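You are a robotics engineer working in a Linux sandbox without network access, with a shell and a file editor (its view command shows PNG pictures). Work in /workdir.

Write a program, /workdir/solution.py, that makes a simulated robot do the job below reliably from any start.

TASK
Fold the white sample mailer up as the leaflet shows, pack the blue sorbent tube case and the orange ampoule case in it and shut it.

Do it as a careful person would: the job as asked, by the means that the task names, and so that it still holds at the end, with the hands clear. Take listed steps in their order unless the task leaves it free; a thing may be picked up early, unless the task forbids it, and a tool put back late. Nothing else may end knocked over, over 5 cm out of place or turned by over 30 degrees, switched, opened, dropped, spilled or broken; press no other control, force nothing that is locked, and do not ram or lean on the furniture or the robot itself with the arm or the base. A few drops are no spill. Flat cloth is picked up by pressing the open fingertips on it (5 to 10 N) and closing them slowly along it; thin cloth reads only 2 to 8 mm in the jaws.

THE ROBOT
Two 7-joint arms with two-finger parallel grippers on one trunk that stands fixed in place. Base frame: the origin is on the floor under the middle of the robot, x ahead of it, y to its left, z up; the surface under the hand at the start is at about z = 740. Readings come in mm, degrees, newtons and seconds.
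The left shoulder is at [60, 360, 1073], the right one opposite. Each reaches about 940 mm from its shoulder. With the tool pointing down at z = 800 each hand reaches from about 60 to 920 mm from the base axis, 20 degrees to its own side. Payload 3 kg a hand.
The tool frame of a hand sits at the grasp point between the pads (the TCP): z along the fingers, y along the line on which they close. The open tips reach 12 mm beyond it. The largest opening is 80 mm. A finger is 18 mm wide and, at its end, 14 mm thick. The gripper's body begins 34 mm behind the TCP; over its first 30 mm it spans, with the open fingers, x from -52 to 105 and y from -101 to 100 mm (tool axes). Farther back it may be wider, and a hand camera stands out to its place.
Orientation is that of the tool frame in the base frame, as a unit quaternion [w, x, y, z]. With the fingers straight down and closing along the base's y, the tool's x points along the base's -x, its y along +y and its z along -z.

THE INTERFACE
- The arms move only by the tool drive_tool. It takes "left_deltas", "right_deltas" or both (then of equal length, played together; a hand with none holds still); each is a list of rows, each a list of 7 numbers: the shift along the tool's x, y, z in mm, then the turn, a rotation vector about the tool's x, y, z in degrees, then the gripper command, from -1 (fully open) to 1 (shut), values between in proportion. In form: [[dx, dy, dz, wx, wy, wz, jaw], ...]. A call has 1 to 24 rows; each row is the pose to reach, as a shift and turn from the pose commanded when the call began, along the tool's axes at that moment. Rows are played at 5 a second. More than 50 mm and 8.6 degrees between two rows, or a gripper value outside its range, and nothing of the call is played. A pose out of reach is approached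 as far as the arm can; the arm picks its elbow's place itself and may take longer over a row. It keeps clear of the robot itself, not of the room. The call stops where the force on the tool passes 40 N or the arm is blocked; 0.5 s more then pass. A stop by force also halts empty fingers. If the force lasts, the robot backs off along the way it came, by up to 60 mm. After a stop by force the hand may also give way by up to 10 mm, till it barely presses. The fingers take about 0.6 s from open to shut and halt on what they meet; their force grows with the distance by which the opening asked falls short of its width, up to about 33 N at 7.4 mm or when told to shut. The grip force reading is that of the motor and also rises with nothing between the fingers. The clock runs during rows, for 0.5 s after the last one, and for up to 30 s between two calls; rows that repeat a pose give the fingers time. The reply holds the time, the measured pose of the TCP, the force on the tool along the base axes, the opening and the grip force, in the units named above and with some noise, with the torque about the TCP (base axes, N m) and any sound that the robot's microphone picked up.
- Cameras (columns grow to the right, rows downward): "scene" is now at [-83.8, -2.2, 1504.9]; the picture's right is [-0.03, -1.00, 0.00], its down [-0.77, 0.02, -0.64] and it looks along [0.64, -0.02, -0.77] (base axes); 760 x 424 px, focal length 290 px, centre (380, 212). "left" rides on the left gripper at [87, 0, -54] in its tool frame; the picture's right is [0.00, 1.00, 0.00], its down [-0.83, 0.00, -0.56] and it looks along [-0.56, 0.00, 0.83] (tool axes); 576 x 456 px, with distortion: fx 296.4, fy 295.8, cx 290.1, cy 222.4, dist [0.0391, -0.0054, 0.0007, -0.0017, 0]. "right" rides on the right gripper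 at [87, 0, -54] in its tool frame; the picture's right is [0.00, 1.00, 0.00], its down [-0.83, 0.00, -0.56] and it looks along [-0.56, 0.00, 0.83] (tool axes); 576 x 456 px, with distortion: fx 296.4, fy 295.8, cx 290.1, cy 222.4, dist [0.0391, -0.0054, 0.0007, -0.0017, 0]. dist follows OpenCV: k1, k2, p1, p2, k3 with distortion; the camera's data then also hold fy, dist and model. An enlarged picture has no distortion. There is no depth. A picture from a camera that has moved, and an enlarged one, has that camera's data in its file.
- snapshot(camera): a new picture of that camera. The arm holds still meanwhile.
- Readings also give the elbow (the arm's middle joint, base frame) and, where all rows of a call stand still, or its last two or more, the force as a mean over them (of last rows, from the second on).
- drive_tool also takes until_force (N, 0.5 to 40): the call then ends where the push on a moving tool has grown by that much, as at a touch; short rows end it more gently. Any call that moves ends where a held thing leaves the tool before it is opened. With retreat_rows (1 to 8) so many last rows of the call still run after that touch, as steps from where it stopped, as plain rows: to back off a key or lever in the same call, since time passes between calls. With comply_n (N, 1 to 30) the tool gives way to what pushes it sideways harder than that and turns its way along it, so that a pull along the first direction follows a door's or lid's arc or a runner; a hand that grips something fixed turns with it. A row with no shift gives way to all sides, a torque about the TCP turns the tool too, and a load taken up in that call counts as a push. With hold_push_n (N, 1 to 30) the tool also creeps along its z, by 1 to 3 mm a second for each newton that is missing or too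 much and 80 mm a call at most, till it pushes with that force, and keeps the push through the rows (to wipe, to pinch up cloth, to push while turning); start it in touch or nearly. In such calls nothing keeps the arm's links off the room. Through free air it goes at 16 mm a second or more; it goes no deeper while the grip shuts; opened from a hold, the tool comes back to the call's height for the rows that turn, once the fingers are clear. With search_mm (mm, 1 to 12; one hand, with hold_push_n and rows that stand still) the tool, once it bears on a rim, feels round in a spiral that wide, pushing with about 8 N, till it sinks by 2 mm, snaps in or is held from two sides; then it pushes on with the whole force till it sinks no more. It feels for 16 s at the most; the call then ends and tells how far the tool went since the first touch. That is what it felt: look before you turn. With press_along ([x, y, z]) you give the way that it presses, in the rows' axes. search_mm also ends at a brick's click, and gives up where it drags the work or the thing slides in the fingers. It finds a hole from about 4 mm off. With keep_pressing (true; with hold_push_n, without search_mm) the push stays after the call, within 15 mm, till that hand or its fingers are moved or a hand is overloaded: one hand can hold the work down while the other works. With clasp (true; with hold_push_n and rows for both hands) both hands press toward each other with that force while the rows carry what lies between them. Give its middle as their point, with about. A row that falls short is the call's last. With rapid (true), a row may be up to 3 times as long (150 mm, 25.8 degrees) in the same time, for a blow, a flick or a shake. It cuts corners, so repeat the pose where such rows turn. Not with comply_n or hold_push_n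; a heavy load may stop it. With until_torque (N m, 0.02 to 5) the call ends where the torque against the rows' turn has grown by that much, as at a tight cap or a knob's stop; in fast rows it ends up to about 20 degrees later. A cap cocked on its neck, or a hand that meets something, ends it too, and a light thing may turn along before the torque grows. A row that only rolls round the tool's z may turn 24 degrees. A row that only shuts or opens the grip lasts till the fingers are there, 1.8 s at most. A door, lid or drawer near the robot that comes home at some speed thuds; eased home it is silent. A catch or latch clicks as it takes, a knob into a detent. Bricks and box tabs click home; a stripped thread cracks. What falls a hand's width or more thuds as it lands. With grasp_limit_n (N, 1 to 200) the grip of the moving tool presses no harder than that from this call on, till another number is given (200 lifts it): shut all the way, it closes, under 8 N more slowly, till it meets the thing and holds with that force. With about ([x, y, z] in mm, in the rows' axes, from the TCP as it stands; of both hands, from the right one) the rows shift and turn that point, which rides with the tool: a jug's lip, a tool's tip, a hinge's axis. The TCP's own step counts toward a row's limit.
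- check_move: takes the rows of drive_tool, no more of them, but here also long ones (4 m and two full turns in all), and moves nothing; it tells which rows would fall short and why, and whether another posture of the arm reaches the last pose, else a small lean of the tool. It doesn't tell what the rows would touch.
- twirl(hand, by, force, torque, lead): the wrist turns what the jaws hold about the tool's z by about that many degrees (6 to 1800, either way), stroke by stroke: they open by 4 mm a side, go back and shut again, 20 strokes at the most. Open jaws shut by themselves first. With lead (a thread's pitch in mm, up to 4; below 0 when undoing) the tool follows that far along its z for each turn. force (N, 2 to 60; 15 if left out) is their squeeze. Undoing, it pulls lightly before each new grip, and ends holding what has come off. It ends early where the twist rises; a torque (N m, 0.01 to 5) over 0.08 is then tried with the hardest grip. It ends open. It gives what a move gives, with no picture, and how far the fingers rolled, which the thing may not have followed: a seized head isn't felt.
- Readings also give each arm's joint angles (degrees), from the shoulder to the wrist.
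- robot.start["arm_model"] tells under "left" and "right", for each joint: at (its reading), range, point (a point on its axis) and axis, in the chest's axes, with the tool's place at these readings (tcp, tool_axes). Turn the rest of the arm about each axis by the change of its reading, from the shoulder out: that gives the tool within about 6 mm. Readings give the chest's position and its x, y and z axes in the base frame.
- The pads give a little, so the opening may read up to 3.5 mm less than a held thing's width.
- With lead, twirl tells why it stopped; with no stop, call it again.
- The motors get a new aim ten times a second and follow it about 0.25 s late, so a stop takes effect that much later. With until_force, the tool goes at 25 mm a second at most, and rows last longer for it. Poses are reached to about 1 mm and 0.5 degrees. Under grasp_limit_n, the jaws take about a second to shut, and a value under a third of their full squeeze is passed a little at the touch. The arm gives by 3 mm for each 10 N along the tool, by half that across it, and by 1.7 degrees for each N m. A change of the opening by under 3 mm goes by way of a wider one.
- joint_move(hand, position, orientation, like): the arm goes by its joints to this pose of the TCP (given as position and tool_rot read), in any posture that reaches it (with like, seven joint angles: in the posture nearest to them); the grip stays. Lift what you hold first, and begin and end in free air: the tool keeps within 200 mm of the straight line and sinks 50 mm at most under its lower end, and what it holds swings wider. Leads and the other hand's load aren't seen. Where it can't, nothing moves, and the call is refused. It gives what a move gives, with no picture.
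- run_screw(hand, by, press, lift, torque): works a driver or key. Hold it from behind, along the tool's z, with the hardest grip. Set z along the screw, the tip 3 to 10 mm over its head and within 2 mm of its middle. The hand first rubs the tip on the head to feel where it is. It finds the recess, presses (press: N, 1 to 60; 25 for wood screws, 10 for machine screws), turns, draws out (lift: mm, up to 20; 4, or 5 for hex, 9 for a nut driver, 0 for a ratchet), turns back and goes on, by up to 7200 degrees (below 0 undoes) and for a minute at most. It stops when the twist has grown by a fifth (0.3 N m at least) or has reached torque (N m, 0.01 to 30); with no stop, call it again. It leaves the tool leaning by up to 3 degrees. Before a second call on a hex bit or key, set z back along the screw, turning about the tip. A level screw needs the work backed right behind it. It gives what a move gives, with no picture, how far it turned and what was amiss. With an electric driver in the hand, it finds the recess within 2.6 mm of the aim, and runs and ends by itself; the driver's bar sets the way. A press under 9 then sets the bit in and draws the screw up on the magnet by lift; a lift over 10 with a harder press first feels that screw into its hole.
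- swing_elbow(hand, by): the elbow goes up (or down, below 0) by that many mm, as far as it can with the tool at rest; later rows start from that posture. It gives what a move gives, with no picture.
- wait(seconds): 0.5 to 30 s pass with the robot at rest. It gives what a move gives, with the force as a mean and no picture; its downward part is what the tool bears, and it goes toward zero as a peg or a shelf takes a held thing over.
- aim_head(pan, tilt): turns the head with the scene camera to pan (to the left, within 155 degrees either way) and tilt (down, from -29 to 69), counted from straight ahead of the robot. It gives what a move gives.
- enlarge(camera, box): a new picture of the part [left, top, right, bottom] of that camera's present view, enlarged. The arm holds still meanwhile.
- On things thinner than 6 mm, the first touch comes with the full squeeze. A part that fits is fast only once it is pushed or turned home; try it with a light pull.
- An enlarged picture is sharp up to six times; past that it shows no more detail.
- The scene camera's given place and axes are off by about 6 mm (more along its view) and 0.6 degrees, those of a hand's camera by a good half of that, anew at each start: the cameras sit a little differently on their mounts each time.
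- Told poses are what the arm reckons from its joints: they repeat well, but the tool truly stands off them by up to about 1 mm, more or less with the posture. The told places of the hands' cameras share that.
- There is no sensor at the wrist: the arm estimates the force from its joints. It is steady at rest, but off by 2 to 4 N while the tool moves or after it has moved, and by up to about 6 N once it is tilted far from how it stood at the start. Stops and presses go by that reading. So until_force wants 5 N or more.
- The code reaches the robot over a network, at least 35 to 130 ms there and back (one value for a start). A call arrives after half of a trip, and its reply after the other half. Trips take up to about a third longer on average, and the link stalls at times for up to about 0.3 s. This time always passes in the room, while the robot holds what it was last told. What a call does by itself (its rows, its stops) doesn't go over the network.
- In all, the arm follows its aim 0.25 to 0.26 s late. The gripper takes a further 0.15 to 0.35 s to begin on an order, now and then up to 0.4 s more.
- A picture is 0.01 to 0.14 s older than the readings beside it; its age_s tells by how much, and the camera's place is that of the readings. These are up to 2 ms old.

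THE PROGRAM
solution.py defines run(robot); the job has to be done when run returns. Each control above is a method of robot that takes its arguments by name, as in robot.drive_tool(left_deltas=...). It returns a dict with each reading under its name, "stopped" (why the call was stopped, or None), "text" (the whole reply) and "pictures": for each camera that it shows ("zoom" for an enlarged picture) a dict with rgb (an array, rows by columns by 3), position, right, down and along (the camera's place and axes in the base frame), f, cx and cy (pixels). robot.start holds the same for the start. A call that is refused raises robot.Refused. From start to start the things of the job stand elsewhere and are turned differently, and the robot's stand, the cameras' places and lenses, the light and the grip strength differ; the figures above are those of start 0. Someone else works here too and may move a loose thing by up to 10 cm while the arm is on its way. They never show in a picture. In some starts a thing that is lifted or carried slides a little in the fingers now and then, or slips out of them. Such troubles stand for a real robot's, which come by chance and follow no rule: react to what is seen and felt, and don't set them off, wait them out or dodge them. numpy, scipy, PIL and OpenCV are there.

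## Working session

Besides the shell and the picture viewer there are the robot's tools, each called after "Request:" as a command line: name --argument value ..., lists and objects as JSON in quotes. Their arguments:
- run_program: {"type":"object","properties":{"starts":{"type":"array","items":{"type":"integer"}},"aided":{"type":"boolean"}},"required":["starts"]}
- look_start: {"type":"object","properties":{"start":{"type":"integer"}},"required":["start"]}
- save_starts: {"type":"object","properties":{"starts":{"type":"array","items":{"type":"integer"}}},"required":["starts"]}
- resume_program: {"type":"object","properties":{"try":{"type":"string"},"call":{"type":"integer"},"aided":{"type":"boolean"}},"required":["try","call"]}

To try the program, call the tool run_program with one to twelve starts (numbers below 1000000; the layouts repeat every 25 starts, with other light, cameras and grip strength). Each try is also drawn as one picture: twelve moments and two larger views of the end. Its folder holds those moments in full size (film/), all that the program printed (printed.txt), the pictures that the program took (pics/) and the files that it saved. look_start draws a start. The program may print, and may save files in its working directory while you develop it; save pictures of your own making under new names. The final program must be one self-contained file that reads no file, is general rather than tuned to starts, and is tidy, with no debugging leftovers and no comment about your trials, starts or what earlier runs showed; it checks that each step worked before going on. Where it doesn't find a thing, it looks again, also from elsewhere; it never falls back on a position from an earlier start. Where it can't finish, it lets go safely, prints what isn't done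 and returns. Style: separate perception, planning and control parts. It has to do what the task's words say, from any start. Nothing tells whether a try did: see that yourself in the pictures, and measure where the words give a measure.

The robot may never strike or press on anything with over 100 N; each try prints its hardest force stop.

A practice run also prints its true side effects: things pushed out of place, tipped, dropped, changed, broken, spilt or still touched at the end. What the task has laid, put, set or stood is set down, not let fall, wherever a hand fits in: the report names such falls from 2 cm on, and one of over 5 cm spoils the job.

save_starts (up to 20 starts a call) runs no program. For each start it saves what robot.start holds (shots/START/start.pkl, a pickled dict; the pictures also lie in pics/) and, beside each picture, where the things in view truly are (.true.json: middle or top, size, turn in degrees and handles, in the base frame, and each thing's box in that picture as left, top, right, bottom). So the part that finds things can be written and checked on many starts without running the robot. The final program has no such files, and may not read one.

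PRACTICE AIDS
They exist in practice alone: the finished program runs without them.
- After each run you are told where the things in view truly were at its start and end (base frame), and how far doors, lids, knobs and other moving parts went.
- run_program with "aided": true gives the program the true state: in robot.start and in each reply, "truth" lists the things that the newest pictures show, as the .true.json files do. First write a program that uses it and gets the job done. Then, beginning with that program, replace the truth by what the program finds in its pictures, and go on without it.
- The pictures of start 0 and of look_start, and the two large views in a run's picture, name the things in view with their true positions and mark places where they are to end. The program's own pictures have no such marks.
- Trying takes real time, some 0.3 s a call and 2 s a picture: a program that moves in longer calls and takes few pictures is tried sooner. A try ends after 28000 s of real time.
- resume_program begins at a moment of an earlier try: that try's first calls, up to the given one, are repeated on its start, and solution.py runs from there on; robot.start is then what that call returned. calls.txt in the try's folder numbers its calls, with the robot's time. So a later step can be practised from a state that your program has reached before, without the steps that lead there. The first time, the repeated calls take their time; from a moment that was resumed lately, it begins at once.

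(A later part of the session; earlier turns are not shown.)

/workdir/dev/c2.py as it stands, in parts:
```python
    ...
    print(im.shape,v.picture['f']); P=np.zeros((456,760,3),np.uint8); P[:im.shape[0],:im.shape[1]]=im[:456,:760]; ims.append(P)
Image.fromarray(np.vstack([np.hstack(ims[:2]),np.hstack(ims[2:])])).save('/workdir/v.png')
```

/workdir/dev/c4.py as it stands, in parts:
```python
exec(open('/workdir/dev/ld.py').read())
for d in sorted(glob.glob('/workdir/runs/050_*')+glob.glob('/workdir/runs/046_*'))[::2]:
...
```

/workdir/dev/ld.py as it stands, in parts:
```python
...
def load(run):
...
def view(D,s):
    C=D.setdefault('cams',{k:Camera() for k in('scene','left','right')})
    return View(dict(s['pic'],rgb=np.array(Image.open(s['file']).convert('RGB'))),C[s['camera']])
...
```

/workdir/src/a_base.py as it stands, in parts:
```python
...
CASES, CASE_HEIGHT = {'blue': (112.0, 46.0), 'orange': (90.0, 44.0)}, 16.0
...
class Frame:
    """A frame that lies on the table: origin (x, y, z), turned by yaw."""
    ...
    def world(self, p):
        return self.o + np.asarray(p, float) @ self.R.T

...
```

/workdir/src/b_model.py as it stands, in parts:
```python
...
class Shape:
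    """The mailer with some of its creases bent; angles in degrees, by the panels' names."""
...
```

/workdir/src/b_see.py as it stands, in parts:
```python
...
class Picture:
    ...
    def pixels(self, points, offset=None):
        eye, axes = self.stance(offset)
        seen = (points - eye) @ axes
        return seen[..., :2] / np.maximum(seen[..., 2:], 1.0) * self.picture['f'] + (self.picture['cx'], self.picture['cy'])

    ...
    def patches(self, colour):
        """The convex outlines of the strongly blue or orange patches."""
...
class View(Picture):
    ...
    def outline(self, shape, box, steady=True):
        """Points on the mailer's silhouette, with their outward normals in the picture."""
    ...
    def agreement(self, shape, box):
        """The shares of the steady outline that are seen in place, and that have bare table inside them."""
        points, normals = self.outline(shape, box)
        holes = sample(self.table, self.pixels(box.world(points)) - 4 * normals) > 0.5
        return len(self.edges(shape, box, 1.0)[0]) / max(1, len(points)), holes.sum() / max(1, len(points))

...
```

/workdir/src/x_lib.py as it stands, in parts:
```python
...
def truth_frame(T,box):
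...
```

Request:
run_program --starts '[50,51,52,53,54,55,57,58]' --aided true

```text
start 50: the program ran to its end; ended at 890 s after 404 calls; force stops 0; side effects: none; picture: runs/051_start50/film.png
truly, at the start (base frame, mm): white sample mailer middle [545.0, -134.0, 741.0], turned -93.0 degrees; blue sorbent tube case middle [585.0, 267.0, 752.0], turned 52.0 degrees; white sample mailer inside top [549.0, -134.0, 743.0], turned -93.0 degrees; orange ampoule case middle [650.0, 215.0, 752.0], turned 52.0 degrees; white sample mailer right outer wall middle [538.0, -257.0, 741.0], turned to -0.0 degrees (shut 90.0, open 0.0); white sample mailer right back ear middle [621.0, -253.0, 741.0], turned to 0.0 degrees (shut 90.0, open 0.0); white sample mailer right wall top middle [536.0, -290.0, 741.0], turned to 0.0 degrees (shut 90.0, open 0.0); white sample mailer right inner wall middle [534.0, -322.0, 741.0], turned to 0.0 degrees (shut 90.0, open 0.0); white sample mailer back wall middle [629.0, -139.0, 741.0], turned to -0.0 degrees (shut 90.0, open 0.0); white sample mailer right front ear middle [457.0, -243.0, 741.0], turned to -0.0 degrees (shut 90.0, open 0.0); white sample mailer right lid wing middle [705.0, -248.0, 741.0], turned to 0.0 degrees (shut 90.0, open 0.0); white sample mailer front wall middle [462.0, -129.0, 741.0], turned to 0.0 degrees (shut 90.0, open 0.0); white sample mailer lid middle [711.0, -144.0, 741.0], turned to -0.0 degrees (shut 90.0, open 0.0); grey post tray middle [617.0, 241.0, 744.0], turned 52.0 degrees; white sample mailer left inner wall middle [557.0, 54.0, 741.0], turned to 0.0 degrees (shut 90.0, open 0.0); white sample mailer left back ear middle [634.0, -26.0, 741.0], turned to 0.0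 degrees (shut 90.0, open 0.0)
truly, at the end (base frame, mm): white sample mailer middle [596.0, -187.0, 741.0], turned -92.0 degrees; blue sorbent tube case middle [600.0, -189.0, 751.0], turned 88.0 degrees; orange ampoule case middle [599.0, -190.0, 767.0], turned 88.0 degrees; white sample mailer right wall top middle [593.0, -278.0, 801.0], turned to 87.3 degrees (shut 90.0, open 0.0); grey post tray middle [617.0, 241.0, 744.0], turned 52.0 degrees; white sample mailer right front ear middle [561.0, -277.0, 771.0], turned to 89.4 degrees (shut 90.0, open 0.0); white sample mailer right outer wall middle [593.0, -281.0, 771.0], turned to 89.5 degrees (shut 90.0, open 0.0); white sample mailer right inner wall middle [593.0, -274.0, 772.0], turned to 92.0 degrees (shut 90.0, open 0.0); white sample mailer right lid wing middle [596.0, -267.0, 777.0], turned to 96.8 degrees (shut 90.0, open 0.0); white sample mailer front wall middle [540.0, -186.0, 771.0], turned to 87.2 degrees (shut 90.0, open 0.0); white sample mailer lid middle [598.0, -188.0, 799.0], turned to 93.1 degrees (shut 90.0, open 0.0); white sample mailer tuck flap middle [545.0, -186.0, 771.0], turned to 86.2 degrees (shut 90.0, open 0.0)
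truly, parts that move: white sample mailer right outer wall turns from 90 (shut) to 0 (open) degrees: -0 at the start, -0.2 to 90.4 on the way, 89.5 at the end; white sample mailer right back ear turns from 90 (shut) to 0 (open) degrees: 0 at the start, -32 to 145.8 on the way, 89.5 at the end; white sample mailer right wall top turns from 90 (shut) to 0 (open) degrees: 0 at the start, -0.5 to 93.3 on the way, 87.3 at the end; white sample mailer right inner wall turns from 90 (shut) to 0 (open) degrees: 0 at the start, 0 to 108 on the way, 92 at the end; white sample mailer back wall turns from 90 (shut) to 0 (open) degrees: -0 at the start, -0 to 149.1 on the way, 88 at the end; white sample mailer right front ear turns from 90 (shut) to 0 (open) degrees: -0 at the start, -7.4 to 150.7 on the way, 89.4 at the end; white sample mailer right lid wing turns from 90 (shut) to 0 (open) degrees: 0 at the start, -0.4 to 172 on the way, 96.8 at the end; white sample mailer front wall turns from 90 (shut) to 0 (open) degrees: 0 at the start, 0 to 140 on the way, 87.2 at the end
[404] t=890 lid ok  F17 rt=87 L=93 rw=97 T=86
real 1510

start 51: the program ran to its end; ended at 864 s after 405 calls; force stops 0; side effects: none; picture: runs/051_start51/film.png
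truly, at the start (base frame, mm): white sample mailer middle [599.0, -113.0, 741.0], turned -38.0 degrees; blue sorbent tube case middle [733.0, 247.0, 752.0], turned 61.0 degrees; white sample mailer inside top [601.0, -110.0, 743.0], turned -38.0 degrees; orange ampoule case middle [807.0, 207.0, 752.0], turned 61.0 degrees; white sample mailer front wall middle [547.0, -178.0, 741.0], turned to 0.0 degrees (shut 90.0, open 0.0); white sample mailer left front ear middle [459.0, -107.0, 741.0], turned to -0.0 degrees (shut 90.0, open 0.0); white sample mailer left outer wall middle [503.0, -37.0, 741.0], turned to -0.0 degrees (shut 90.0, open 0.0); white sample mailer left wall top middle [477.0, -16.0, 741.0], turned to 0.0 degrees (shut 90.0, open 0.0); white sample mailer right front ear middle [637.0, -248.0, 741.0], turned to -0.0 degrees (shut 90.0, open 0.0); white sample mailer back wall middle [651.0, -48.0, 741.0], turned to -0.0 degrees (shut 90.0, open 0.0); grey post tray middle [770.0, 227.0, 744.0], turned 61.0 degrees; white sample mailer left inner wall middle [452.0, 4.0, 741.0], turned to 0.0 degrees (shut 90.0, open 0.0); white sample mailer right outer wall middle [695.0, -190.0, 741.0], turned to -0.0 degrees (shut 90.0, open 0.0); white sample mailer left back ear middle [561.0, 22.0, 741.0], turned to 0.0 degrees (shut 90.0, open 0.0); white sample mailer left lid wing middle [621.0, 81.0, 741.0], turned to 0.0 degrees (shut 90.0, open 0.0); white sample mailer right wall top middle [721.0, -210.0, 741.0], turned to 0.0 degrees (shut 90.0, open 0.0)
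truly, at the end (base frame, mm): white sample mailer middle [584.0, -185.0, 741.0], turned -96.0 degrees; blue sorbent tube case middle [587.0, -185.0, 751.0], turned 84.0 degrees; orange ampoule case middle [587.0, -185.0, 767.0], turned 84.0 degrees; white sample mailer right wall top middle [574.0, -275.0, 801.0], turned to 87.7 degrees (shut 90.0, open 0.0); white sample mailer right front ear middle [543.0, -271.0, 771.0], turned to 89.4 degrees (shut 90.0, open 0.0); white sample mailer right outer wall middle [574.0, -278.0, 771.0], turned to 89.5 degrees (shut 90.0, open 0.0); white sample mailer right inner wall middle [575.0, -271.0, 772.0], turned to 91.6 degrees (shut 90.0, open 0.0); white sample mailer right lid wing middle [579.0, -264.0, 777.0], turned to 97.5 degrees (shut 90.0, open 0.0); white sample mailer right back ear middle [605.0, -278.0, 770.0], turned to 89.5 degrees (shut 90.0, open 0.0); white sample mailer lid middle [587.0, -185.0, 798.0], turned to 94.1 degrees (shut 90.0, open 0.0); white sample mailer front wall middle [529.0, -179.0, 771.0], turned to 87.7 degrees (shut 90.0, open 0.0); white sample mailer tuck flap middle [534.0, -180.0, 770.0], turned to 85.1 degrees (shut 90.0, open 0.0); white sample mailer back wall middle [638.0, -191.0, 771.0], turned to 88.4 degrees (shut 90.0, open 0.0)
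truly, parts that move: white sample mailer front wall turns from 90 (shut) to 0 (open) degrees: 0 at the start, 0 to 142.9 on the way, 87.7 at the end; white sample mailer left front ear turns from 90 (shut) to 0 (open) degrees: -0 at the start, -13.5 to 147.9 on the way, 89.4 at the end; white sample mailer left outer wall turns from 90 (shut) to 0 (open) degrees: -0 at the start, -0 to 90.4 on the way, 89.5 at the end; white sample mailer left wall top turns from 90 (shut) to 0 (open) degrees: 0 at the start, 0 to 99 on the way, 87.4 at the end; white sample mailer right front ear turns from 90 (shut) to 0 (open) degrees: -0 at the start, -13.5 to 153.5 on the way, 89.4 at the end; white sample mailer back wall turns from 90 (shut) to 0 (open) degrees: -0 at the start, -0.1 to 149.2 on the way, 88.4 at the end; white sample mailer left inner wall turns from 90 (shut) to 0 (open) degrees: 0 at the start, 0 to 96 on the way, 91.9 at the end; white sample mailer right outer wall turns from 90 (shut) to 0 (open) degrees: -0 at the start, -0.1 to 90.4 on the way, 89.5 at the end
[100] glance moved [ 0.6 -8.2  2.5] err [-0.5 -9.   2.2] agree [0.41, 0.0]
[233] glance moved [-1.5 -2.4 -1. ] err [-1.5 -4.2 -1.9] agree [0.37, 0.01]
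[237] glance moved [ 0.4 -3.2 -1.5] err [-2.4 -3.5 -1.6] agree [0.34, 0.0]
[405] t=864 lid ok  F14 L=94 rt=88 T=85
real 1424

start 52: the program ran to its end; ended at 948 s after 470 calls; force stops 0; side effects: none; picture: runs/051_start52/film.png
truly, at the start (base frame, mm): white sample mailer middle [743.0, -148.0, 741.0], turned 135.0 degrees; blue sorbent tube case middle [854.0, 158.0, 752.0], turned -109.0 degrees; white sample mailer inside top [740.0, -151.0, 743.0], turned 135.0 degrees; orange ampoule case middle [774.0, 186.0, 752.0], turned -109.0 degrees; white sample mailer tuck flap middle [572.0, -321.0, 741.0], turned to -0.0 degrees (shut 90.0, open 0.0); white sample mailer lid middle [627.0, -265.0, 741.0], turned to -0.0 degrees (shut 90.0, open 0.0); white sample mailer right lid wing middle [553.0, -193.0, 741.0], turned to 0.0 degrees (shut 90.0, open 0.0); white sample mailer left lid wing middle [700.0, -339.0, 741.0], turned to 0.0 degrees (shut 90.0, open 0.0); white sample mailer back wall middle [684.0, -207.0, 741.0], turned to -0.0 degrees (shut 90.0, open 0.0); white sample mailer right back ear middle [605.0, -126.0, 741.0], turned to 0.0 degrees (shut 90.0, open 0.0); white sample mailer left back ear middle [766.0, -286.0, 741.0], turned to 0.0 degrees (shut 90.0, open 0.0); white sample mailer right outer wall middle [656.0, -61.0, 741.0], turned to -0.0 degrees (shut 90.0, open 0.0); white sample mailer left outer wall middle [831.0, -234.0, 741.0], turned to -0.0 degrees (shut 90.0, open 0.0); white sample mailer right inner wall middle [609.0, -16.0, 741.0], turned to 0.0 degrees (shut 90.0, open 0.0); white sample mailer right wall top middle [632.0, -38.0, 741.0], turned to 0.0 degrees (shut 90.0, open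 0.0); white sample mailer left wall top middle [854.0, -257.0, 741.0], turned to 0.0 degrees (shut 90.0, open 0.0)
truly, at the end (base frame, mm): white sample mailer middle [598.0, -146.0, 741.0], turned -92.0 degrees; blue sorbent tube case middle [600.0, -297.0, 748.0], turned -92.0 degrees; white sample mailer inside top [602.0, -146.0, 743.0], turned -92.0 degrees; orange ampoule case middle [600.0, -298.0, 764.0], turned -92.0 degrees; white sample mailer right wall top middle [595.0, -236.0, 801.0], turned to 88.5 degrees (shut 90.0, open 0.0); white sample mailer right front ear middle [563.0, -235.0, 771.0], turned to 89.4 degrees (shut 90.0, open 0.0); white sample mailer right outer wall middle [594.0, -240.0, 771.0], turned to 89.5 degrees (shut 90.0, open 0.0); white sample mailer right inner wall middle [595.0, -232.0, 772.0], turned to 90.8 degrees (shut 90.0, open 0.0); white sample mailer right back ear middle [628.0, -237.0, 772.0], turned to 89.4 degrees (shut 90.0, open 0.0); white sample mailer right lid wing middle [697.0, -229.0, 839.0], turned to 96.4 degrees (shut 90.0, open 0.0); white sample mailer front wall middle [542.0, -144.0, 771.0], turned to 86.9 degrees (shut 90.0, open 0.0)
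truly, parts that move: white sample mailer tuck flap turns from 90 (shut) to 0 (open) degrees: -0 at the start, -0 to 109.1 on the way, 63.9 at the end; white sample mailer lid turns from 90 (shut) to 0 (open) degrees: -0 at the start, -104.8 to 12.9 on the way, -63 at the end; white sample mailer right lid wing turns from 90 (shut) to 0 (open) degrees: 0 at the start, -0.4 to 172 on the way, 96.4 at the end; white sample mailer left lid wing turns from 90 (shut) to 0 (open) degrees: 0 at the start, -0.4 to 172 on the way, 98.1 at the end; white sample mailer back wall turns from 90 (shut) to 0 (open) degrees: -0 at the start, -0 to 148.6 on the way, 83.7 at the end; white sample mailer right back ear turns from 90 (shut) to 0 (open) degrees: 0 at the start, -29.6 to 142.8 on the way, 89.4 at the end; white sample mailer left back ear turns from 90 (shut) to 0 (open) degrees: 0 at the start, -29.6 to 144.4 on the way, 89.4 at the end; white sample mailer right outer wall turns from 90 (shut) to 0 (open) degrees: -0 at the start, -0.4 to 90.4 on the way, 89.5 at the end
[95] mailer moved [25.  -5.4  1.8] err [24.4 -4.9  1.4] agree [0.57, 0.05]
[99] glance moved [-0.1 -1.8  0.7] err [24.  -6.6  2.4] agree [0.47, 0.05]
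[236] glance moved [-0.1 -3.5 -1.8] err [-0.6 -3.5 -1.6] agree [0.35, 0.0]
orange case: the case is not seen in the box
[397] below orange none
orange case: the mailer is not where it was
[440] below orange none
orange case: the left arm was stopped (out of reach, approached as far as the arm can: row 2 (row 2: the arm is stretched; short )
[460] below orange none
orange case: the left arm was stopped (out of reach, approached as far as the arm can: row 2 (row 2: the arm is stretched; short )
TROUBLE the orange case failed four times
real 1556

start 53: the program ran to its end; ended at 636 s after 302 calls; force stops 1, the hardest at 40 N; side effects: none; picture: runs/051_start53/film.png
truly, at the start (base frame, mm): white sample mailer middle [459.0, -218.0, 741.0], turned -77.0 degrees; blue sorbent tube case middle [623.0, 193.0, 752.0], turned 58.0 degrees; white sample mailer inside top [463.0, -217.0, 743.0], turned -77.0 degrees; orange ampoule case middle [695.0, 149.0, 752.0], turned 58.0 degrees; grey post tray middle [659.0, 171.0, 744.0], turned 58.0 degrees; white sample mailer back wall middle [540.0, -199.0, 741.0], turned to -0.0 degrees (shut 90.0, open 0.0); white sample mailer right back ear middle [564.0, -310.0, 741.0], turned to 0.0 degrees (shut 90.0, open 0.0); white sample mailer right outer wall middle [486.0, -338.0, 741.0], turned to -0.0 degrees (shut 90.0, open 0.0); white sample mailer front wall middle [378.0, -236.0, 741.0], turned to -0.0 degrees (shut 90.0, open 0.0); white sample mailer lid middle [620.0, -181.0, 741.0], turned to -0.0 degrees (shut 90.0, open 0.0); white sample mailer right wall top middle [493.0, -370.0, 741.0], turned to 0.0 degrees (shut 90.0, open 0.0); white sample mailer left back ear middle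 [514.0, -89.0, 741.0], turned to 0.0 degrees (shut 90.0, open 0.0); white sample mailer left outer wall middle [432.0, -98.0, 741.0], turned to -0.0 degrees (shut 90.0, open 0.0); white sample mailer right front ear middle [404.0, -347.0, 741.0], turned to -0.0 degrees (shut 90.0, open 0.0); white sample mailer right lid wing middle [644.0, -282.0, 741.0], turned to 0.0 degrees (shut 90.0, open 0.0); white sample mailer right inner wall middle [500.0, -401.0, 741.0], turned to 0.0 degrees (shut 90.0, open 0.0)
truly, at the end (base frame, mm): white sample mailer middle [558.0, -154.0, 741.0], turned -89.0 degrees; blue sorbent tube case middle [623.0, 193.0, 752.0], turned 58.0 degrees; white sample mailer inside top [562.0, -154.0, 743.0], turned -89.0 degrees; orange ampoule case middle [695.0, 149.0, 752.0], turned 58.0 degrees; white sample mailer right lid wing middle [624.0, -257.0, 853.0], turned to -0.5 degrees (shut 90.0, open 0.0); white sample mailer right wall top middle [560.0, -244.0, 801.0], turned to 88.4 degrees (shut 90.0, open 0.0); white sample mailer right front ear middle [528.0, -245.0, 771.0], turned to 89.4 degrees (shut 90.0, open 0.0); white sample mailer right outer wall middle [560.0, -248.0, 771.0], turned to 89.5 degrees (shut 90.0, open 0.0); white sample mailer right inner wall middle [560.0, -241.0, 772.0], turned to 90.9 degrees (shut 90.0, open 0.0); white sample mailer tuck flap middle [629.0, -153.0, 930.0], turned to 0.7 degrees (shut 90.0, open 0.0); grey post tray middle [659.0, 171.0, 744.0], turned 58.0 degrees; white sample mailer lid middle [622.0, -153.0, 853.0], turned to -0.1 degrees (shut 90.0, open 0.0); white sample mailer front wall middle [503.0, -155.0, 771.0], turned to 87.8 degrees (shut 90.0, open 0.0); white sample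 mailer left inner wall middle [556.0, 34.0, 744.0], turned to 1.1 degrees (shut 90.0, open 0.0)
truly, parts that move: white sample mailer back wall turns from 90 (shut) to 0 (open) degrees: -0 at the start, -0 to 149.8 on the way, 84.9 at the end; white sample mailer right back ear turns from 90 (shut) to 0 (open) degrees: 0 at the start, -35.4 to 144.4 on the way, 89.4 at the end; white sample mailer right outer wall turns from 90 (shut) to 0 (open) degrees: -0 at the start, -0.2 to 90.4 on the way, 89.5 at the end; white sample mailer front wall turns from 90 (shut) to 0 (open) degrees: -0 at the start, -0 to 141.9 on the way, 87.8 at the end; white sample mailer lid turns from 90 (shut) to 0 (open) degrees: -0 at the start, -0.1 to 12.3 on the way, -0.1 at the end; white sample mailer right wall top turns from 90 (shut) to 0 (open) degrees: 0 at the start, -0.6 to 91.4 on the way, 88.4 at the end; white sample mailer left back ear turns from 90 (shut) to 0 (open) degrees: 0 at the start, -35.4 to 146.2 on the way, 85.6 at the end; white sample mailer left outer wall turns from 90 (shut) to 0 (open) degrees: -0 at the start, -0 to 4.4 on the way, 0.6 at the end
back wall: the right arm was stopped (stopped in row 5 (left hand): the force on the tool passed its limit at 40 N (the readings)
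[123] glance moved [ 1.2 -8.6  2.5] err [ 2.  -8.9  2.8] agree [0.52, 0.03]
left side wall: the mailer is not where it was
left side wall: the mailer is not where it was
left side wall: the mailer is not where it was
left side wall: the mailer is not where it was
TROUBLE the left side wall failed four times
real 976

start 54: the program ran to its end; ended at 1006 s after 472 calls; force stops 0; side effects: none; picture: runs/051_start54/film.png
truly, at the start (base frame, mm): white sample mailer middle [624.0, -329.0, 741.0], turned -76.0 degrees; blue sorbent tube case middle [772.0, 163.0, 752.0], turned -60.0 degrees; white sample mailer inside top [628.0, -328.0, 743.0], turned -76.0 degrees; orange ampoule case middle [699.0, 122.0, 752.0], turned -60.0 degrees; white sample mailer front wall middle [543.0, -349.0, 741.0], turned to 0.0 degrees (shut 90.0, open 0.0); white sample mailer left front ear middle [516.0, -239.0, 741.0], turned to -0.0 degrees (shut 90.0, open 0.0); white sample mailer left outer wall middle [593.0, -210.0, 741.0], turned to -0.0 degrees (shut 90.0, open 0.0); white sample mailer right front ear middle [572.0, -459.0, 741.0], turned to -0.0 degrees (shut 90.0, open 0.0); white sample mailer left wall top middle [585.0, -178.0, 741.0], turned to 0.0 degrees (shut 90.0, open 0.0); white sample mailer left inner wall middle [577.0, -147.0, 741.0], turned to 0.0 degrees (shut 90.0, open 0.0); white sample mailer back wall middle [705.0, -308.0, 741.0], turned to -0.0 degrees (shut 90.0, open 0.0); white sample mailer right outer wall middle [654.0, -448.0, 741.0], turned to -0.0 degrees (shut 90.0, open 0.0); white sample mailer left back ear middle [675.0, -199.0, 741.0], turned to 0.0 degrees (shut 90.0, open 0.0); white sample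 mailer right wall top middle [662.0, -480.0, 741.0], turned to 0.0 degrees (shut 90.0, open 0.0); white sample mailer right back ear middle [731.0, -419.0, 741.0], turned to 0.0 degrees (shut 90.0, open 0.0); white sample mailer right inner wall middle [670.0, -511.0, 741.0], turned to 0.0 degrees (shut 90.0, open 0.0)
truly, at the end (base frame, mm): white sample mailer middle [585.0, -179.0, 741.0], turned -88.0 degrees; blue sorbent tube case middle [589.0, -178.0, 751.0], turned -85.0 degrees; orange ampoule case middle [589.0, -179.0, 767.0], turned -86.0 degrees; white sample mailer right wall top middle [588.0, -269.0, 801.0], turned to 87.8 degrees (shut 90.0, open 0.0); white sample mailer right front ear middle [557.0, -270.0, 771.0], turned to 89.4 degrees (shut 90.0, open 0.0); white sample mailer right outer wall middle [588.0, -272.0, 771.0], turned to 89.5 degrees (shut 90.0, open 0.0); white sample mailer right inner wall middle [588.0, -265.0, 772.0], turned to 91.5 degrees (shut 90.0, open 0.0); white sample mailer right lid wing middle [593.0, -257.0, 777.0], turned to 97.8 degrees (shut 90.0, open 0.0); white sample mailer front wall middle [529.0, -181.0, 771.0], turned to 87.7 degrees (shut 90.0, open 0.0); white sample mailer tuck flap middle [536.0, -180.0, 771.0], turned to 83.4 degrees (shut 90.0, open 0.0); white sample mailer lid middle [590.0, -178.0, 799.0], turned to 95.6 degrees (shut 90.0, open 0.0)
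truly, parts that move: white sample mailer front wall turns from 90 (shut) to 0 (open) degrees: 0 at the start, 0 to 141.2 on the way, 87.7 at the end; white sample mailer left front ear turns from 90 (shut) to 0 (open) degrees: -0 at the start, -9.9 to 144 on the way, 89.5 at the end; white sample mailer left outer wall turns from 90 (shut) to 0 (open) degrees: -0 at the start, -0 to 90.4 on the way, 89.5 at the end; white sample mailer right front ear turns from 90 (shut) to 0 (open) degrees: -0 at the start, -9.9 to 152.6 on the way, 89.4 at the end; white sample mailer left wall top turns from 90 (shut) to 0 (open) degrees: 0 at the start, 0 to 89.7 on the way, 82.3 at the end; white sample mailer left inner wall turns from 90 (shut) to 0 (open) degrees: 0 at the start, 0 to 107.5 on the way, 96.9 at the end; white sample mailer back wall turns from 90 (shut) to 0 (open) degrees: -0 at the start, -0 to 149.1 on the way, 85.9 at the end; white sample mailer right outer wall turns from 90 (shut) to 0 (open) degrees: -0 at the start, -0.3 to 90.4 on the way, 89.5 at the end
[24] glance moved [-3.6 -0.9 -0.4] err [-4.4 -1.1 -0. ] agree [0.6, 0.01]
[37] mailer moved [ 30.3 -13.5  79. ] err [-3.8 -3.   0.1] agree [0.78, 0.01]
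[49] mailer moved [ 0.6 -3.2  0.1] err [ 0.8 -3.6 -0. ] agree [0.7, 0.01]
[52] glance moved [ 2.2 -0.6  0.3] err [ 2.9 -4.4  0.4] agree [0.58, 0.01]
[55] glance moved [ 0.5 -0.5  0.2] err [ 3.5 -4.8  0.6] agree [0.47, 0.01]
[112] mailer moved [ 0.3 -6.1  1.7] err [-0.9 -9.4  1.7] agree [0.52, 0.04]
[116] glance moved [ 2.9 -4.2  1.4] err [  2.1 -13.7   3.1] agree [0.42, 0.05]
[126] mailer moved [-11.2  -1.2   0.7] err [-6.  -2.   0.2] agree [0.48, 0.01]
[140] glance moved [-5.5 -0.2 -0.1] err [-6.3 -1.6  0.2] agree [0.35, 0.0]
[144] glance moved [-0.2 -1.5  0.3] err [-6.1 -2.2  0.4] agree [0.3, 0.0]
left ears: the ear is not in the fingers
[178] mailer moved [-0.   0.5  0.1] err [-6.3 -1.6  0.5] agree [0.48, 0.01]
[181] glance moved [-0.  -0.2 -0. ] err [-6.3 -1.9  0.5] agree [0.4, 0.0]
[185] glance moved [-0.4 -1.3  0.4] err [-6.1 -2.1  0.3] agree [0.31, 0.0]
[218] mailer moved [-0.4  0.2  0.1] err [-6.4 -2.   0.4] agree [0.5, 0.0]
[220] mailer moved [-0.2 -0.  -0. ] err [-6.6 -2.   0.4] agree [0.5, 0.0]
[223] glance moved [0.2 0.  0.1] err [-6.1 -1.8  0.3] agree [0.37, 0.0]
[306] glance moved [-4.5 -2.6 -0.4] err [-6.9 -3.1 -0.6] agree [0.32, 0.0]
[340] glance moved [-1.5 -2.1  1.6] err [-3.7 -4.6  1.9] agree [0.29, 0.01]
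[422] glance moved [-0.8  0.   2.3] err [-3.2 -2.4  2.5] agree [0.38, 0.01]
[442] glance moved [-0.8 -0.2  2.5] err [-2.7 -1.9  2.4] agree [0.35, 0.0]
[472] t=1006 lid ok  F14 rt=88 L=96 T=83
real 1755

start 55: the program ran to its end; ended at 916 s after 428 calls; force stops 1, the hardest at 40 N; side effects: none; picture: runs/051_start55/film.png
truly, at the start (base frame, mm): white sample mailer middle [583.0, -155.0, 741.0], turned -101.0 degrees; blue sorbent tube case middle [673.0, 170.0, 752.0], turned -141.0 degrees; white sample mailer inside top [587.0, -156.0, 743.0], turned -101.0 degrees; orange ampoule case middle [621.0, 236.0, 752.0], turned -141.0 degrees; white sample mailer right wall top middle [553.0, -308.0, 741.0], turned to 0.0 degrees (shut 90.0, open 0.0); white sample mailer right inner wall middle [546.0, -339.0, 741.0], turned to 0.0 degrees (shut 90.0, open 0.0); white sample mailer right outer wall middle [559.0, -275.0, 741.0], turned to -0.0 degrees (shut 90.0, open 0.0); grey post tray middle [647.0, 203.0, 744.0], turned -141.0 degrees; white sample mailer right back ear middle [642.0, -282.0, 741.0], turned to 0.0 degrees (shut 90.0, open 0.0); white sample mailer right front ear middle [480.0, -250.0, 741.0], turned to -0.0 degrees (shut 90.0, open 0.0); white sample mailer right lid wing middle [726.0, -289.0, 741.0], turned to 0.0 degrees (shut 90.0, open 0.0); white sample mailer left inner wall middle [620.0, 30.0, 741.0], turned to 0.0 degrees (shut 90.0, open 0.0); white sample mailer back wall middle [665.0, -171.0, 741.0], turned to -0.0 degrees (shut 90.0, open 0.0); white sample mailer front wall middle [502.0, -139.0, 741.0], turned to 0.0 degrees (shut 90.0, open 0.0); white sample mailer left wall top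 middle [614.0, -2.0, 741.0], turned to 0.0 degrees (shut 90.0, open 0.0); white sample mailer left front ear middle [525.0, -27.0, 741.0], turned to -0.0 degrees (shut 90.0, open 0.0)
truly, at the end (base frame, mm): white sample mailer middle [591.0, -183.0, 741.0], turned -92.0 degrees; blue sorbent tube case middle [595.0, -183.0, 751.0], turned -92.0 degrees; white sample mailer inside top [595.0, -183.0, 743.0], turned -92.0 degrees; orange ampoule case middle [593.0, -184.0, 767.0], turned -91.0 degrees; white sample mailer right wall top middle [588.0, -273.0, 801.0], turned to 87.0 degrees (shut 90.0, open 0.0); white sample mailer right front ear middle [556.0, -272.0, 771.0], turned to 89.4 degrees (shut 90.0, open 0.0); white sample mailer right outer wall middle [588.0, -276.0, 771.0], turned to 89.5 degrees (shut 90.0, open 0.0); white sample mailer right inner wall middle [588.0, -269.0, 772.0], turned to 92.3 degrees (shut 90.0, open 0.0); white sample mailer right lid wing middle [594.0, -262.0, 777.0], turned to 97.0 degrees (shut 90.0, open 0.0); grey post tray middle [647.0, 203.0, 744.0], turned -141.0 degrees; white sample mailer front wall middle [535.0, -181.0, 771.0], turned to 87.2 degrees (shut 90.0, open 0.0); white sample mailer lid middle [596.0, -183.0, 798.0], turned to 95.7 degrees (shut 90.0, open 0.0); white sample mailer tuck flap middle [542.0, -181.0, 770.0], turned to 83.2 degrees (shut 90.0, open 0.0)
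truly, parts that move: white sample mailer right wall top turns from 90 (shut) to 0 (open) degrees: 0 at the start, -0.6 to 88.4 on the way, 87 at the end; white sample mailer right inner wall turns from 90 (shut) to 0 (open) degrees: 0 at the start, 0 to 107.6 on the way, 92.3 at the end; white sample mailer right outer wall turns from 90 (shut) to 0 (open) degrees: -0 at the start, -0.2 to 90.4 on the way, 89.5 at the end; white sample mailer right back ear turns from 90 (shut) to 0 (open) degrees: 0 at the start, -30.9 to 142.8 on the way, 89.4 at the end; white sample mailer right front ear turns from 90 (shut) to 0 (open) degrees: -0 at the start, -9 to 149.6 on the way, 89.4 at the end; white sample mailer right lid wing turns from 90 (shut) to 0 (open) degrees: 0 at the start, -0.4 to 172 on the way, 97 at the end; white sample mailer left inner wall turns from 90 (shut) to 0 (open) degrees: 0 at the start, 0 to 110.7 on the way, 93.3 at the end; white sample mailer back wall turns from 90 (shut) to 0 (open) degrees: -0 at the start, -0 to 148.8 on the way, 86.2 at the end
back wall: the right arm was stopped (stopped in row 2 (left hand): the force on the tool passed its limit at 40 N (the readings)
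[121] glance moved [-1.9 -9.1  2.8] err [-1.3 -9.4  3. ] agree [0.43, 0.02]
[428] t=916 lid ok  F17 rt=87 ri=92 L=96 T=83
real 1544

start 57: the program ran to its end; ended at 829 s after 425 calls; force stops 0; side effects: none; picture: runs/051_start57/film.png
truly, at the start (base frame, mm): white sample mailer middle [647.0, -219.0, 741.0], turned -127.0 degrees; blue sorbent tube case middle [854.0, 98.0, 752.0], turned -101.0 degrees; white sample mailer inside top [651.0, -222.0, 743.0], turned -127.0 degrees; orange ampoule case middle [771.0, 114.0, 752.0], turned -101.0 degrees; white sample mailer right outer wall middle [573.0, -317.0, 741.0], turned to -0.0 degrees (shut 90.0, open 0.0); white sample mailer right wall top middle [553.0, -344.0, 741.0], turned to 0.0 degrees (shut 90.0, open 0.0); white sample mailer right back ear middle [644.0, -360.0, 741.0], turned to 0.0 degrees (shut 90.0, open 0.0); white sample mailer right inner wall middle [534.0, -369.0, 741.0], turned to 0.0 degrees (shut 90.0, open 0.0); white sample mailer right front ear middle [513.0, -260.0, 741.0], turned to -0.0 degrees (shut 90.0, open 0.0); white sample mailer back wall middle [714.0, -270.0, 741.0], turned to -0.0 degrees (shut 90.0, open 0.0); white sample mailer front wall middle [581.0, -169.0, 741.0], turned to 0.0 degrees (shut 90.0, open 0.0); white sample mailer right lid wing middle [717.0, -402.0, 741.0], turned to 0.0 degrees (shut 90.0, open 0.0); white sample mailer lid middle [779.0, -319.0, 741.0], turned to -0.0 degrees (shut 90.0, open 0.0); grey post tray middle [812.0, 106.0, 744.0], turned -101.0 degrees; white sample mailer left front ear middle [651.0, -79.0, 741.0], turned to -0.0 degrees (shut 90.0, open 0.0); white sample mailer left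 back ear middle [782.0, -178.0, 741.0], turned to 0.0 degrees (shut 90.0, open 0.0)
truly, at the end (base frame, mm): white sample mailer middle [611.0, -178.0, 741.0], turned -90.0 degrees; blue sorbent tube case middle [826.0, 109.0, 752.0], turned -100.0 degrees; white sample mailer inside top [615.0, -178.0, 743.0], turned -90.0 degrees; orange ampoule case middle [771.0, 114.0, 752.0], turned -101.0 degrees; white sample mailer right wall top middle [611.0, -269.0, 801.0], turned to 88.6 degrees (shut 90.0, open 0.0); white sample mailer right front ear middle [580.0, -269.0, 771.0], turned to 89.4 degrees (shut 90.0, open 0.0); white sample mailer right outer wall middle [611.0, -272.0, 771.0], turned to 89.5 degrees (shut 90.0, open 0.0); white sample mailer right inner wall middle [611.0, -265.0, 772.0], turned to 90.7 degrees (shut 90.0, open 0.0); white sample mailer right lid wing middle [714.0, -258.0, 838.0], turned to 97.0 degrees (shut 90.0, open 0.0); white sample mailer front wall middle [556.0, -178.0, 771.0], turned to 87.8 degrees (shut 90.0, open 0.0)
truly, parts that move: white sample mailer right outer wall turns from 90 (shut) to 0 (open) degrees: -0 at the start, -0.1 to 90.4 on the way, 89.5 at the end; white sample mailer right wall top turns from 90 (shut) to 0 (open) degrees: 0 at the start, -0.3 to 93.4 on the way, 88.6 at the end; white sample mailer right back ear turns from 90 (shut) to 0 (open) degrees: 0 at the start, -31.1 to 146.9 on the way, 89.4 at the end; white sample mailer right inner wall turns from 90 (shut) to 0 (open) degrees: 0 at the start, 0 to 109.8 on the way, 90.7 at the end; white sample mailer right front ear turns from 90 (shut) to 0 (open) degrees: -0 at the start, -9.5 to 147.7 on the way, 89.4 at the end; white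 sample mailer back wall turns from 90 (shut) to 0 (open) degrees: -0 at the start, -0 to 148.9 on the way, 83.8 at the end; white sample mailer front wall turns from 90 (shut) to 0 (open) degrees: 0 at the start, 0 to 141 on the way, 87.8 at the end; white sample mailer right lid wing turns from 90 (shut) to 0 (open) degrees: 0 at the start, -0.5 to 172 on the way, 97 at the end
[91] mailer moved [-2.2 -6.4  1.3] err [-2.6 -3.9  0.3] agree [0.79, 0.01]
[93] mailer moved [-0.1 -0.2 -0. ] err [-2.7 -4.1  0.2] agree [0.78, 0.0]
[97] glance moved [ 0.5 -0.4  0.4] err [-2.2 -4.4  0.6] agree [0.7, 0.0]
blue case: the left arm was stopped (stopped in row 2 (left hand): the force on the tool changed by as much as was asked; the c)
blue case: the left arm was stopped (stopped in row 2 (left hand): the force on the tool changed by as much as was asked; the c)
blue case: the left arm was stopped (stopped in row 2 (left hand): the force on the tool changed by as much as was asked; the c)
blue case: the left arm was stopped (stopped in row 2 (left hand): the force on the tool changed by as much as was asked; the c)
TROUBLE the blue case failed four times
real 1361

start 58: the program ran to its end; ended at 521 s after 233 calls; force stops 1, the hardest at 40 N; side effects: none; picture: runs/051_start58/film.png
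truly, at the start (base frame, mm): white sample mailer middle [468.0, -181.0, 741.0], turned -79.0 degrees; blue sorbent tube case middle [657.0, 95.0, 752.0], turned -132.0 degrees; white sample mailer inside top [472.0, -180.0, 743.0], turned -79.0 degrees; orange ampoule case middle [595.0, 152.0, 752.0], turned -132.0 degrees; white sample mailer right outer wall middle [491.0, -302.0, 741.0], turned to -0.0 degrees (shut 90.0, open 0.0); white sample mailer right front ear middle [409.0, -308.0, 741.0], turned to -0.0 degrees (shut 90.0, open 0.0); white sample mailer front wall middle [387.0, -196.0, 741.0], turned to -0.0 degrees (shut 90.0, open 0.0); white sample mailer right wall top middle [498.0, -334.0, 741.0], turned to 0.0 degrees (shut 90.0, open 0.0); white sample mailer right back ear middle [570.0, -277.0, 741.0], turned to 0.0 degrees (shut 90.0, open 0.0); white sample mailer back wall middle [551.0, -165.0, 741.0], turned to -0.0 degrees (shut 90.0, open 0.0); white sample mailer right inner wall middle [504.0, -366.0, 741.0], turned to 0.0 degrees (shut 90.0, open 0.0); grey post tray middle [626.0, 124.0, 744.0], turned -132.0 degrees; white sample mailer right lid wing middle [651.0, -251.0, 741.0], turned to 0.0 degrees (shut 90.0, open 0.0); white sample mailer left outer wall middle [445.0, -60.0, 741.0], turned to -0.0 degrees (shut 90.0, open 0.0); white sample mailer left front ear middle [366.0, -85.0, 741.0], turned to -0.0 degrees (shut 90.0, open 0.0); white sample mailer lid middle [631.0, -150.0, 741.0], turned to -0.0 degrees (shut 90.0, open 0.0)
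truly, at the end (base frame, mm): white sample mailer middle [590.0, -213.0, 741.0], turned -89.0 degrees; blue sorbent tube case middle [633.0, 104.0, 752.0], turned -141.0 degrees; white sample mailer inside top [594.0, -213.0, 743.0], turned -89.0 degrees; orange ampoule case middle [580.0, 170.0, 752.0], turned -141.0 degrees; white sample mailer right lid wing middle [675.0, -316.0, 849.0], turned to 0.1 degrees (shut 90.0, open 0.0); white sample mailer tuck flap middle [696.0, -212.0, 924.0], turned to 0.7 degrees (shut 90.0, open 0.0); white sample mailer right front ear middle [557.0, -305.0, 772.0], turned to 85.8 degrees (shut 90.0, open 0.0); white sample mailer right back ear middle [630.0, -307.0, 775.0], turned to 80.2 degrees (shut 90.0, open 0.0); white sample mailer right inner wall middle [592.0, -402.0, 742.0], turned to 0.3 degrees (shut 90.0, open 0.0); white sample mailer right wall top middle [591.0, -369.0, 742.0], turned to -0.3 degrees (shut 90.0, open 0.0); white sample mailer right outer wall middle [591.0, -336.0, 742.0], turned to 0.2 degrees (shut 90.0, open 0.0); white sample mailer lid middle [674.0, -213.0, 849.0], turned to -1.2 degrees (shut 90.0, open 0.0); white sample mailer front wall middle [532.0, -214.0, 771.0], turned to 83.1 degrees (shut 90.0, open 0.0); white sample mailer back wall middle [652.0, -213.0, 770.0], turned to 74.7 degrees (shut 90.0, open 0.0); white sample mailer left lid wing middle [656.0, -119.0, 854.0], turned to 55.8 degrees (shut 90.0, open 0.0); white sample mailer left front ear middle [555.0, -122.0, 772.0], turned to 85.3 degrees (shut 90.0, open 0.0)
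truly, parts that move: white sample mailer right outer wall turns from 90 (shut) to 0 (open) degrees: -0 at the start, -0.2 to 0.8 on the way, 0.2 at the end; white sample mailer right front ear turns from 90 (shut) to 0 (open) degrees: -0 at the start, -8 to 147.2 on the way, 85.8 at the end; white sample mailer front wall turns from 90 (shut) to 0 (open) degrees: -0 at the start, -0 to 140.3 on the way, 83.1 at the end; white sample mailer right wall top turns from 90 (shut) to 0 (open) degrees: 0 at the start, -0.7 to 0 on the way, -0.3 at the end; white sample mailer right back ear turns from 90 (shut) to 0 (open) degrees: 0 at the start, -36.5 to 138.5 on the way, 80.2 at the end; white sample mailer back wall turns from 90 (shut) to 0 (open) degrees: -0 at the start, -0 to 150.1 on the way, 74.7 at the end; white sample mailer right inner wall turns from 90 (shut) to 0 (open) degrees: 0 at the start, 0 to 0.7 on the way, 0.3 at the end; white sample mailer right lid wing turns from 90 (shut) to 0 (open) degrees: 0 at the start, 0 to 0.1 on the way, 0.1 at the end
[32] mailer moved [-2.5 -0.4  0.1] err [-3.8  0.1 -0.2] agree [0.75, 0.01]
front wall: the left arm was stopped (stopped in row 4 (right hand): the force on the tool passed its limit at 40 N (the reading)
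[135] glance moved [ 1.  -7.6  2.5] err [ 3.  -9.6  2.7] agree [0.42, 0.01]
[152] glance moved [ 0.6  1.1 -0.3] err [-3.5  1.3 -0. ] agree [0.32, 0.0]
right ears: the right arm was stopped (out of reach, approached as far as the arm can: row 1 (row 1: joint 5, 6 at its end (1 is )
TROUBLE the right arm was stopped (out of reach, approached as far as the arm can: row 2 (row 2: joint 5, 6 at its end (1 is )
real 763
```

View /workdir/runs/051_start50/film.png

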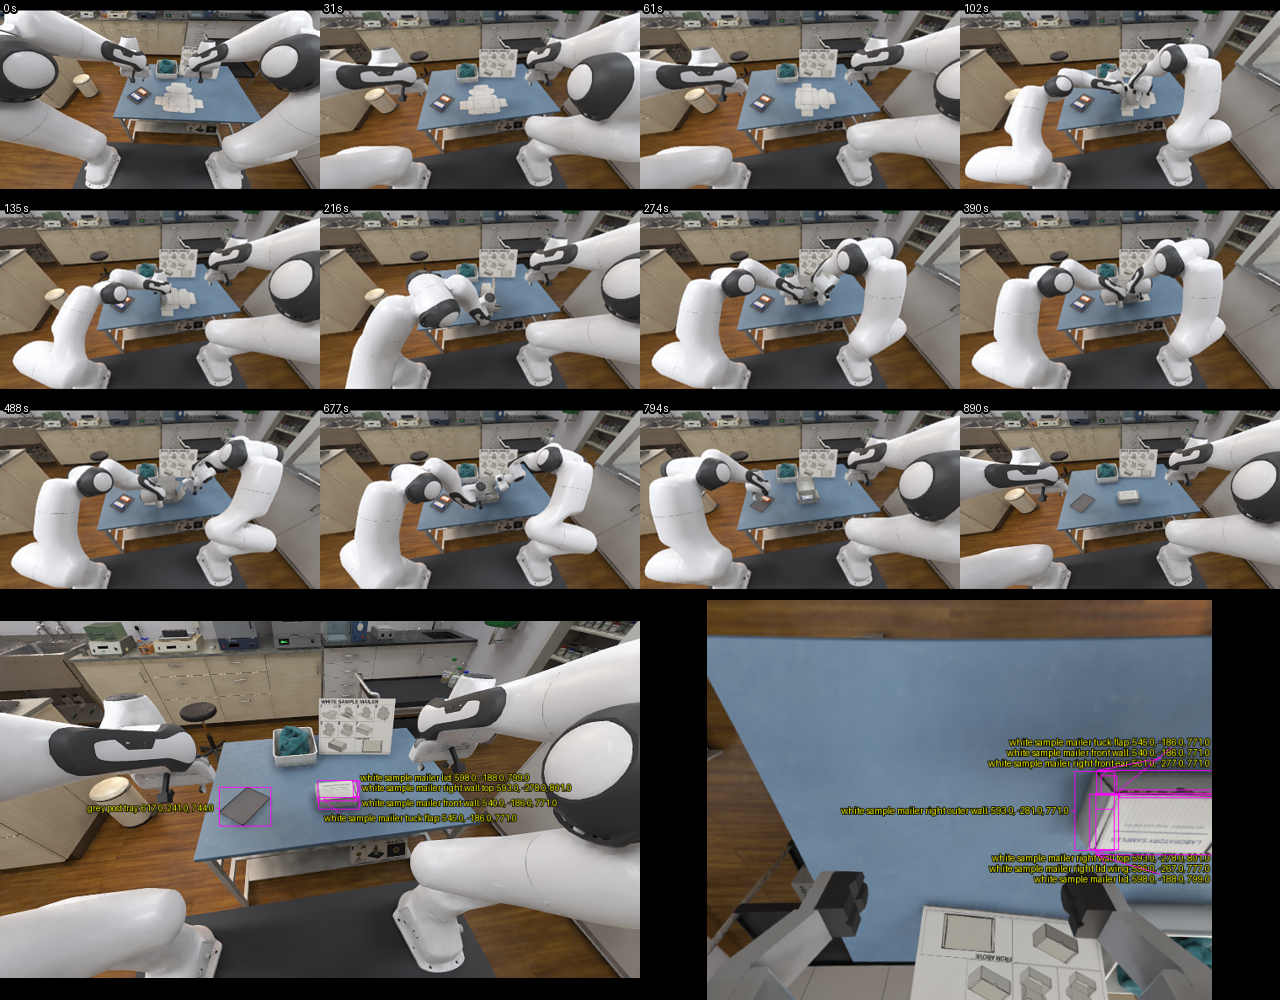

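```bash
cd /workdir; grep -h change runs/051_*/notes.txt | awk '{printf "%s ",$3} END{print ""}'; grep -v "^\[[0-9]*\] change" runs/051_start52/notes.txt | cut -c1-130 | tail -42
```

```text
0.96 0.94 1.00 0.98 1.00 1.00 1.00 1.00 1.00 1.00 0.97 0.95 1.00 0.97 1.00 1.00 1.00 1.00 1.00 1.00 0.93 0.96 1.00 0.98 1.00 1.00 1.00 1.00 0.99 0.96 0.94 1.00 1.00 1.00 0.92 0.94 1.00 1.00 1.00 1.00 1.00 1.00 1.00 1.00 0.95 0.94 1.00 0.95 1.00 1.00 1.00 1.00 1.00 1.00 1.00 0.95 1.00 1.00 1.00 1.00 1.00 1.00 1.00 stopped stopped stopped stopped 0.91 0.95 0.90 
[316] t=694 right wing ok  F8 rw=97
[317] mailer moved [-0.2  0.1 -0. ] err [ 1.1 -1.  -0.2] agree [0.98, 0.0]
[320] glance moved [ 0.6 -0.2 -0.1] err [ 1.6 -1.4 -0.2] agree [0.74, 0.0]
[324] glance moved [ 2.7  0.7 -0.1] err [ 2.2 -1.5 -0.4] agree [0.58, 0.0]
[339] mailer moved [-1.6 -0.5  0.2] err [ 1.  -1.7 -0. ] agree [0.92, 0.0]
[340] t=754 tuck flap ok  F5 rw=97
[341] mailer moved [-0.  -0.   0.1] err [ 1.  -1.7  0.1] agree [0.94, 0.0]
[345] case blue [851.3 155.5  70.5] err [ 3.2 -1.8] -0.5
[347] below blue [849.6 155.3  70. ] err [ 3.9 -3.3] -1.0
[354] glance moved [-0.  0.  0.] err [ 1.  -1.8  0.1] agree [0.96, 0.0]
[360] t=785 blue case ok  F3 rw=97
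[361] mailer moved [ 0.3 -1.6 -0.1] err [ 1.  -1.6 -0.2] agree [0.97, 0.0]
[365] case orange [771.9 183.2  70.5] err [ 3.3 -1.1] -0.5
[367] below orange [770.6 183.3  70. ] err [ 3.6 -2.4] -1.0
[374] glance moved [-0.2 -0.   0.2] err [ 0.9 -1.7  0. ] agree [0.87, 0.0]
[387] t=824 orange case no  F3 rw=97
[388] mailer moved [ 0.1  0.2 -0.2] err [ 0.9 -1.5 -0.2] agree [0.96, 0.0]
[394] below orange [ 593.9 -189.7   89.7] err [33.7 -5.1] -0.3
[395] case orange [ 593.9 -189.7   89.7] err [33.7 -5.1] -0.3
[397] below orange none
[404] match 16 [0.0, 0.91]
[416] t=870 orange case no  F8 L=-63 T=64 rw=96 B=84 lt=87
[417] match 16 [0.05, 0.73]
[418] match 130 [0.02, 0.33]
[419] match 16 [0.0, 0.33]
[421] mailer moved [-207.1   -2.8   -4.3] err [ 2.3 -0.8 -0.4] agree [0.72, 0.0]
[422] shift left [592.  47. 266.] [ 596. -146.  268.]
[424] glance moved [ 0.2 -0.1 -0.1] err [ 2.5 -1.  -0.4] agree [0.63, 0.0]
[432] mailer moved [-0.   0.3  0.1] err [ 0.4 -1.4  0.1] agree [0.79, 0.0]
[436] case orange [ 609.5 -303.6   88. ] err [5.2 9.7] -0.0
[438] below orange [ 596.3 -317.6   87.6] err [19.8 -3. ] -0.4
[440] below orange none
[441] > left hand out of reach, approached as far as the arm can: row 2 (row 2: the arm is stretched; short by 8.0 mm 
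[442] > left hand out of reach, approached as far as the arm can: row 2 (row 2: the arm is stretched; short by 12.0 mm
[450] t=923 orange case no  F3 L=-63 T=64 rw=96 B=84 lt=86 li=93
[451] mailer moved [-0.1 -0.   0. ] err [ 0.3 -1.4  0.2] agree [0.8, 0.0]
[455] case orange [ 609.5 -303.7   88. ] err [5.3 9.7] 0.0
[458] below orange [ 596.  -316.6   87.6] err [18.7 -3.3] -0.4
[460] below orange none
[461] > left hand out of reach, approached as far as the arm can: row 3 (row 3: the arm is stretched; short by 8.0 mm 
[462] > left hand out of reach, approached as far as the arm can: row 2 (row 2: the arm is stretched; short by 12.0 mm
[470] t=948 orange case no  F3 L=-63 T=64 rw=96 B=84 lt=86 li=93
```

```bash
cd /workdir && cat > dev/sh.py <<'E'
# sh.py RUN:n ... overlay of found (green) and true (red) outlines
exec(open('/workdir/dev/ld.py').read())
ims=[]
for a in sys.argv[1:]:
    run,n=a.split(':'); D=load(run); view(D,D['shots'][1]); D['cams']['scene'].offset=D['offset']
    s=min(D['shots'],key=lambda s:abs(s['n']-int(n))); v=view(D,s); im=v.picture['rgb'].copy()
    S=[q for q in D['shots'] if q['n']<=s['n'] and 'angles' in q][-1]; sh=Shape(s.get('angles',S['angles']))
    T=truth_frame(s['truth'],Frame(*S['true'])) or Frame(*S['true'])
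    for B,col in ((T,(255,0,0)),)+(((Frame(*s['found']),(0,255,0)),) if 'found' in s else ()):
        p,nn=v.outline(sh,B)
        for q in v.pixels(B.world(p)): cv2.circle(im,tuple(np.int32(q)),1,col,-1)
    for c in CASES: cv2.polylines(im,[np.int32(h) for h in v.patches(c)],True,(255,255,0),1)
    print(a,s['n'],s['tag'],'agree at truth',np.round(v.agreement(sh,T),2).tolist(),{k:round(x) for k,x in s['known'].items() if abs(x-sh.angles.get(k,0))>3})
    P=np.zeros((424,760,3),np.uint8); P[:min(424,im.shape[0]),:im.shape[1]]=im[:424,:760]; cv2.putText(P,a,(5,20),0,0.6,(255,255,0),2); ims.append(P)
if len(ims)%2: ims.append(ims[0]*0)
Image.fromarray(np.vstack([np.hstack(ims[i:i+2]) for i in range(0,len(ims),2)])).save('/workdir/v.png')
E
grep -n "match\|left side" runs/051_start53/notes.txt | head; python3 dev/sh.py 051_start52:381 051_start52:95 051_start51:100 051_start51:233 051_start54:140 051_start54:422
```

```text
48:[258] match 16 [0.39, 0.07]
49:[266] t=578 left side wall no  F4 B=85 lbe=86
51:[270] match 16 [0.39, 0.07]
52:[278] t=598 left side wall no  F3 B=85 lbe=86
54:[282] match 16 [0.39, 0.07]
55:[290] t=617 left side wall no  F3 B=85 lbe=86
57:[294] match 16 [0.39, 0.09]
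58:[302] t=636 left side wall no  F4 B=85 lbe=86
051_start52:381 381 orange case agree at truth [0.1, 0.01] {'lid': -63, 'tuck': 64}
051_start52:95 95 left ears agree at truth [0.35, 0.0] {'front': 83, 'back': 0}
051_start51:100 100 left ears agree at truth [0.27, 0.0] {'front': 84, 'right back ear': -16}
051_start51:233 233 left side wall agree at truth [0.31, 0.0] {}
051_start54:140 140 left ears agree at truth [0.3, 0.0] {'front': 83, 'back': 82, 'right back ear': -16}
051_start54:422 422 blue case agree at truth [0.22, 0.0] {'back': 84, 'lid': -63, 'left top': 82, 'left inner': 97, 'tuck': 64}
```

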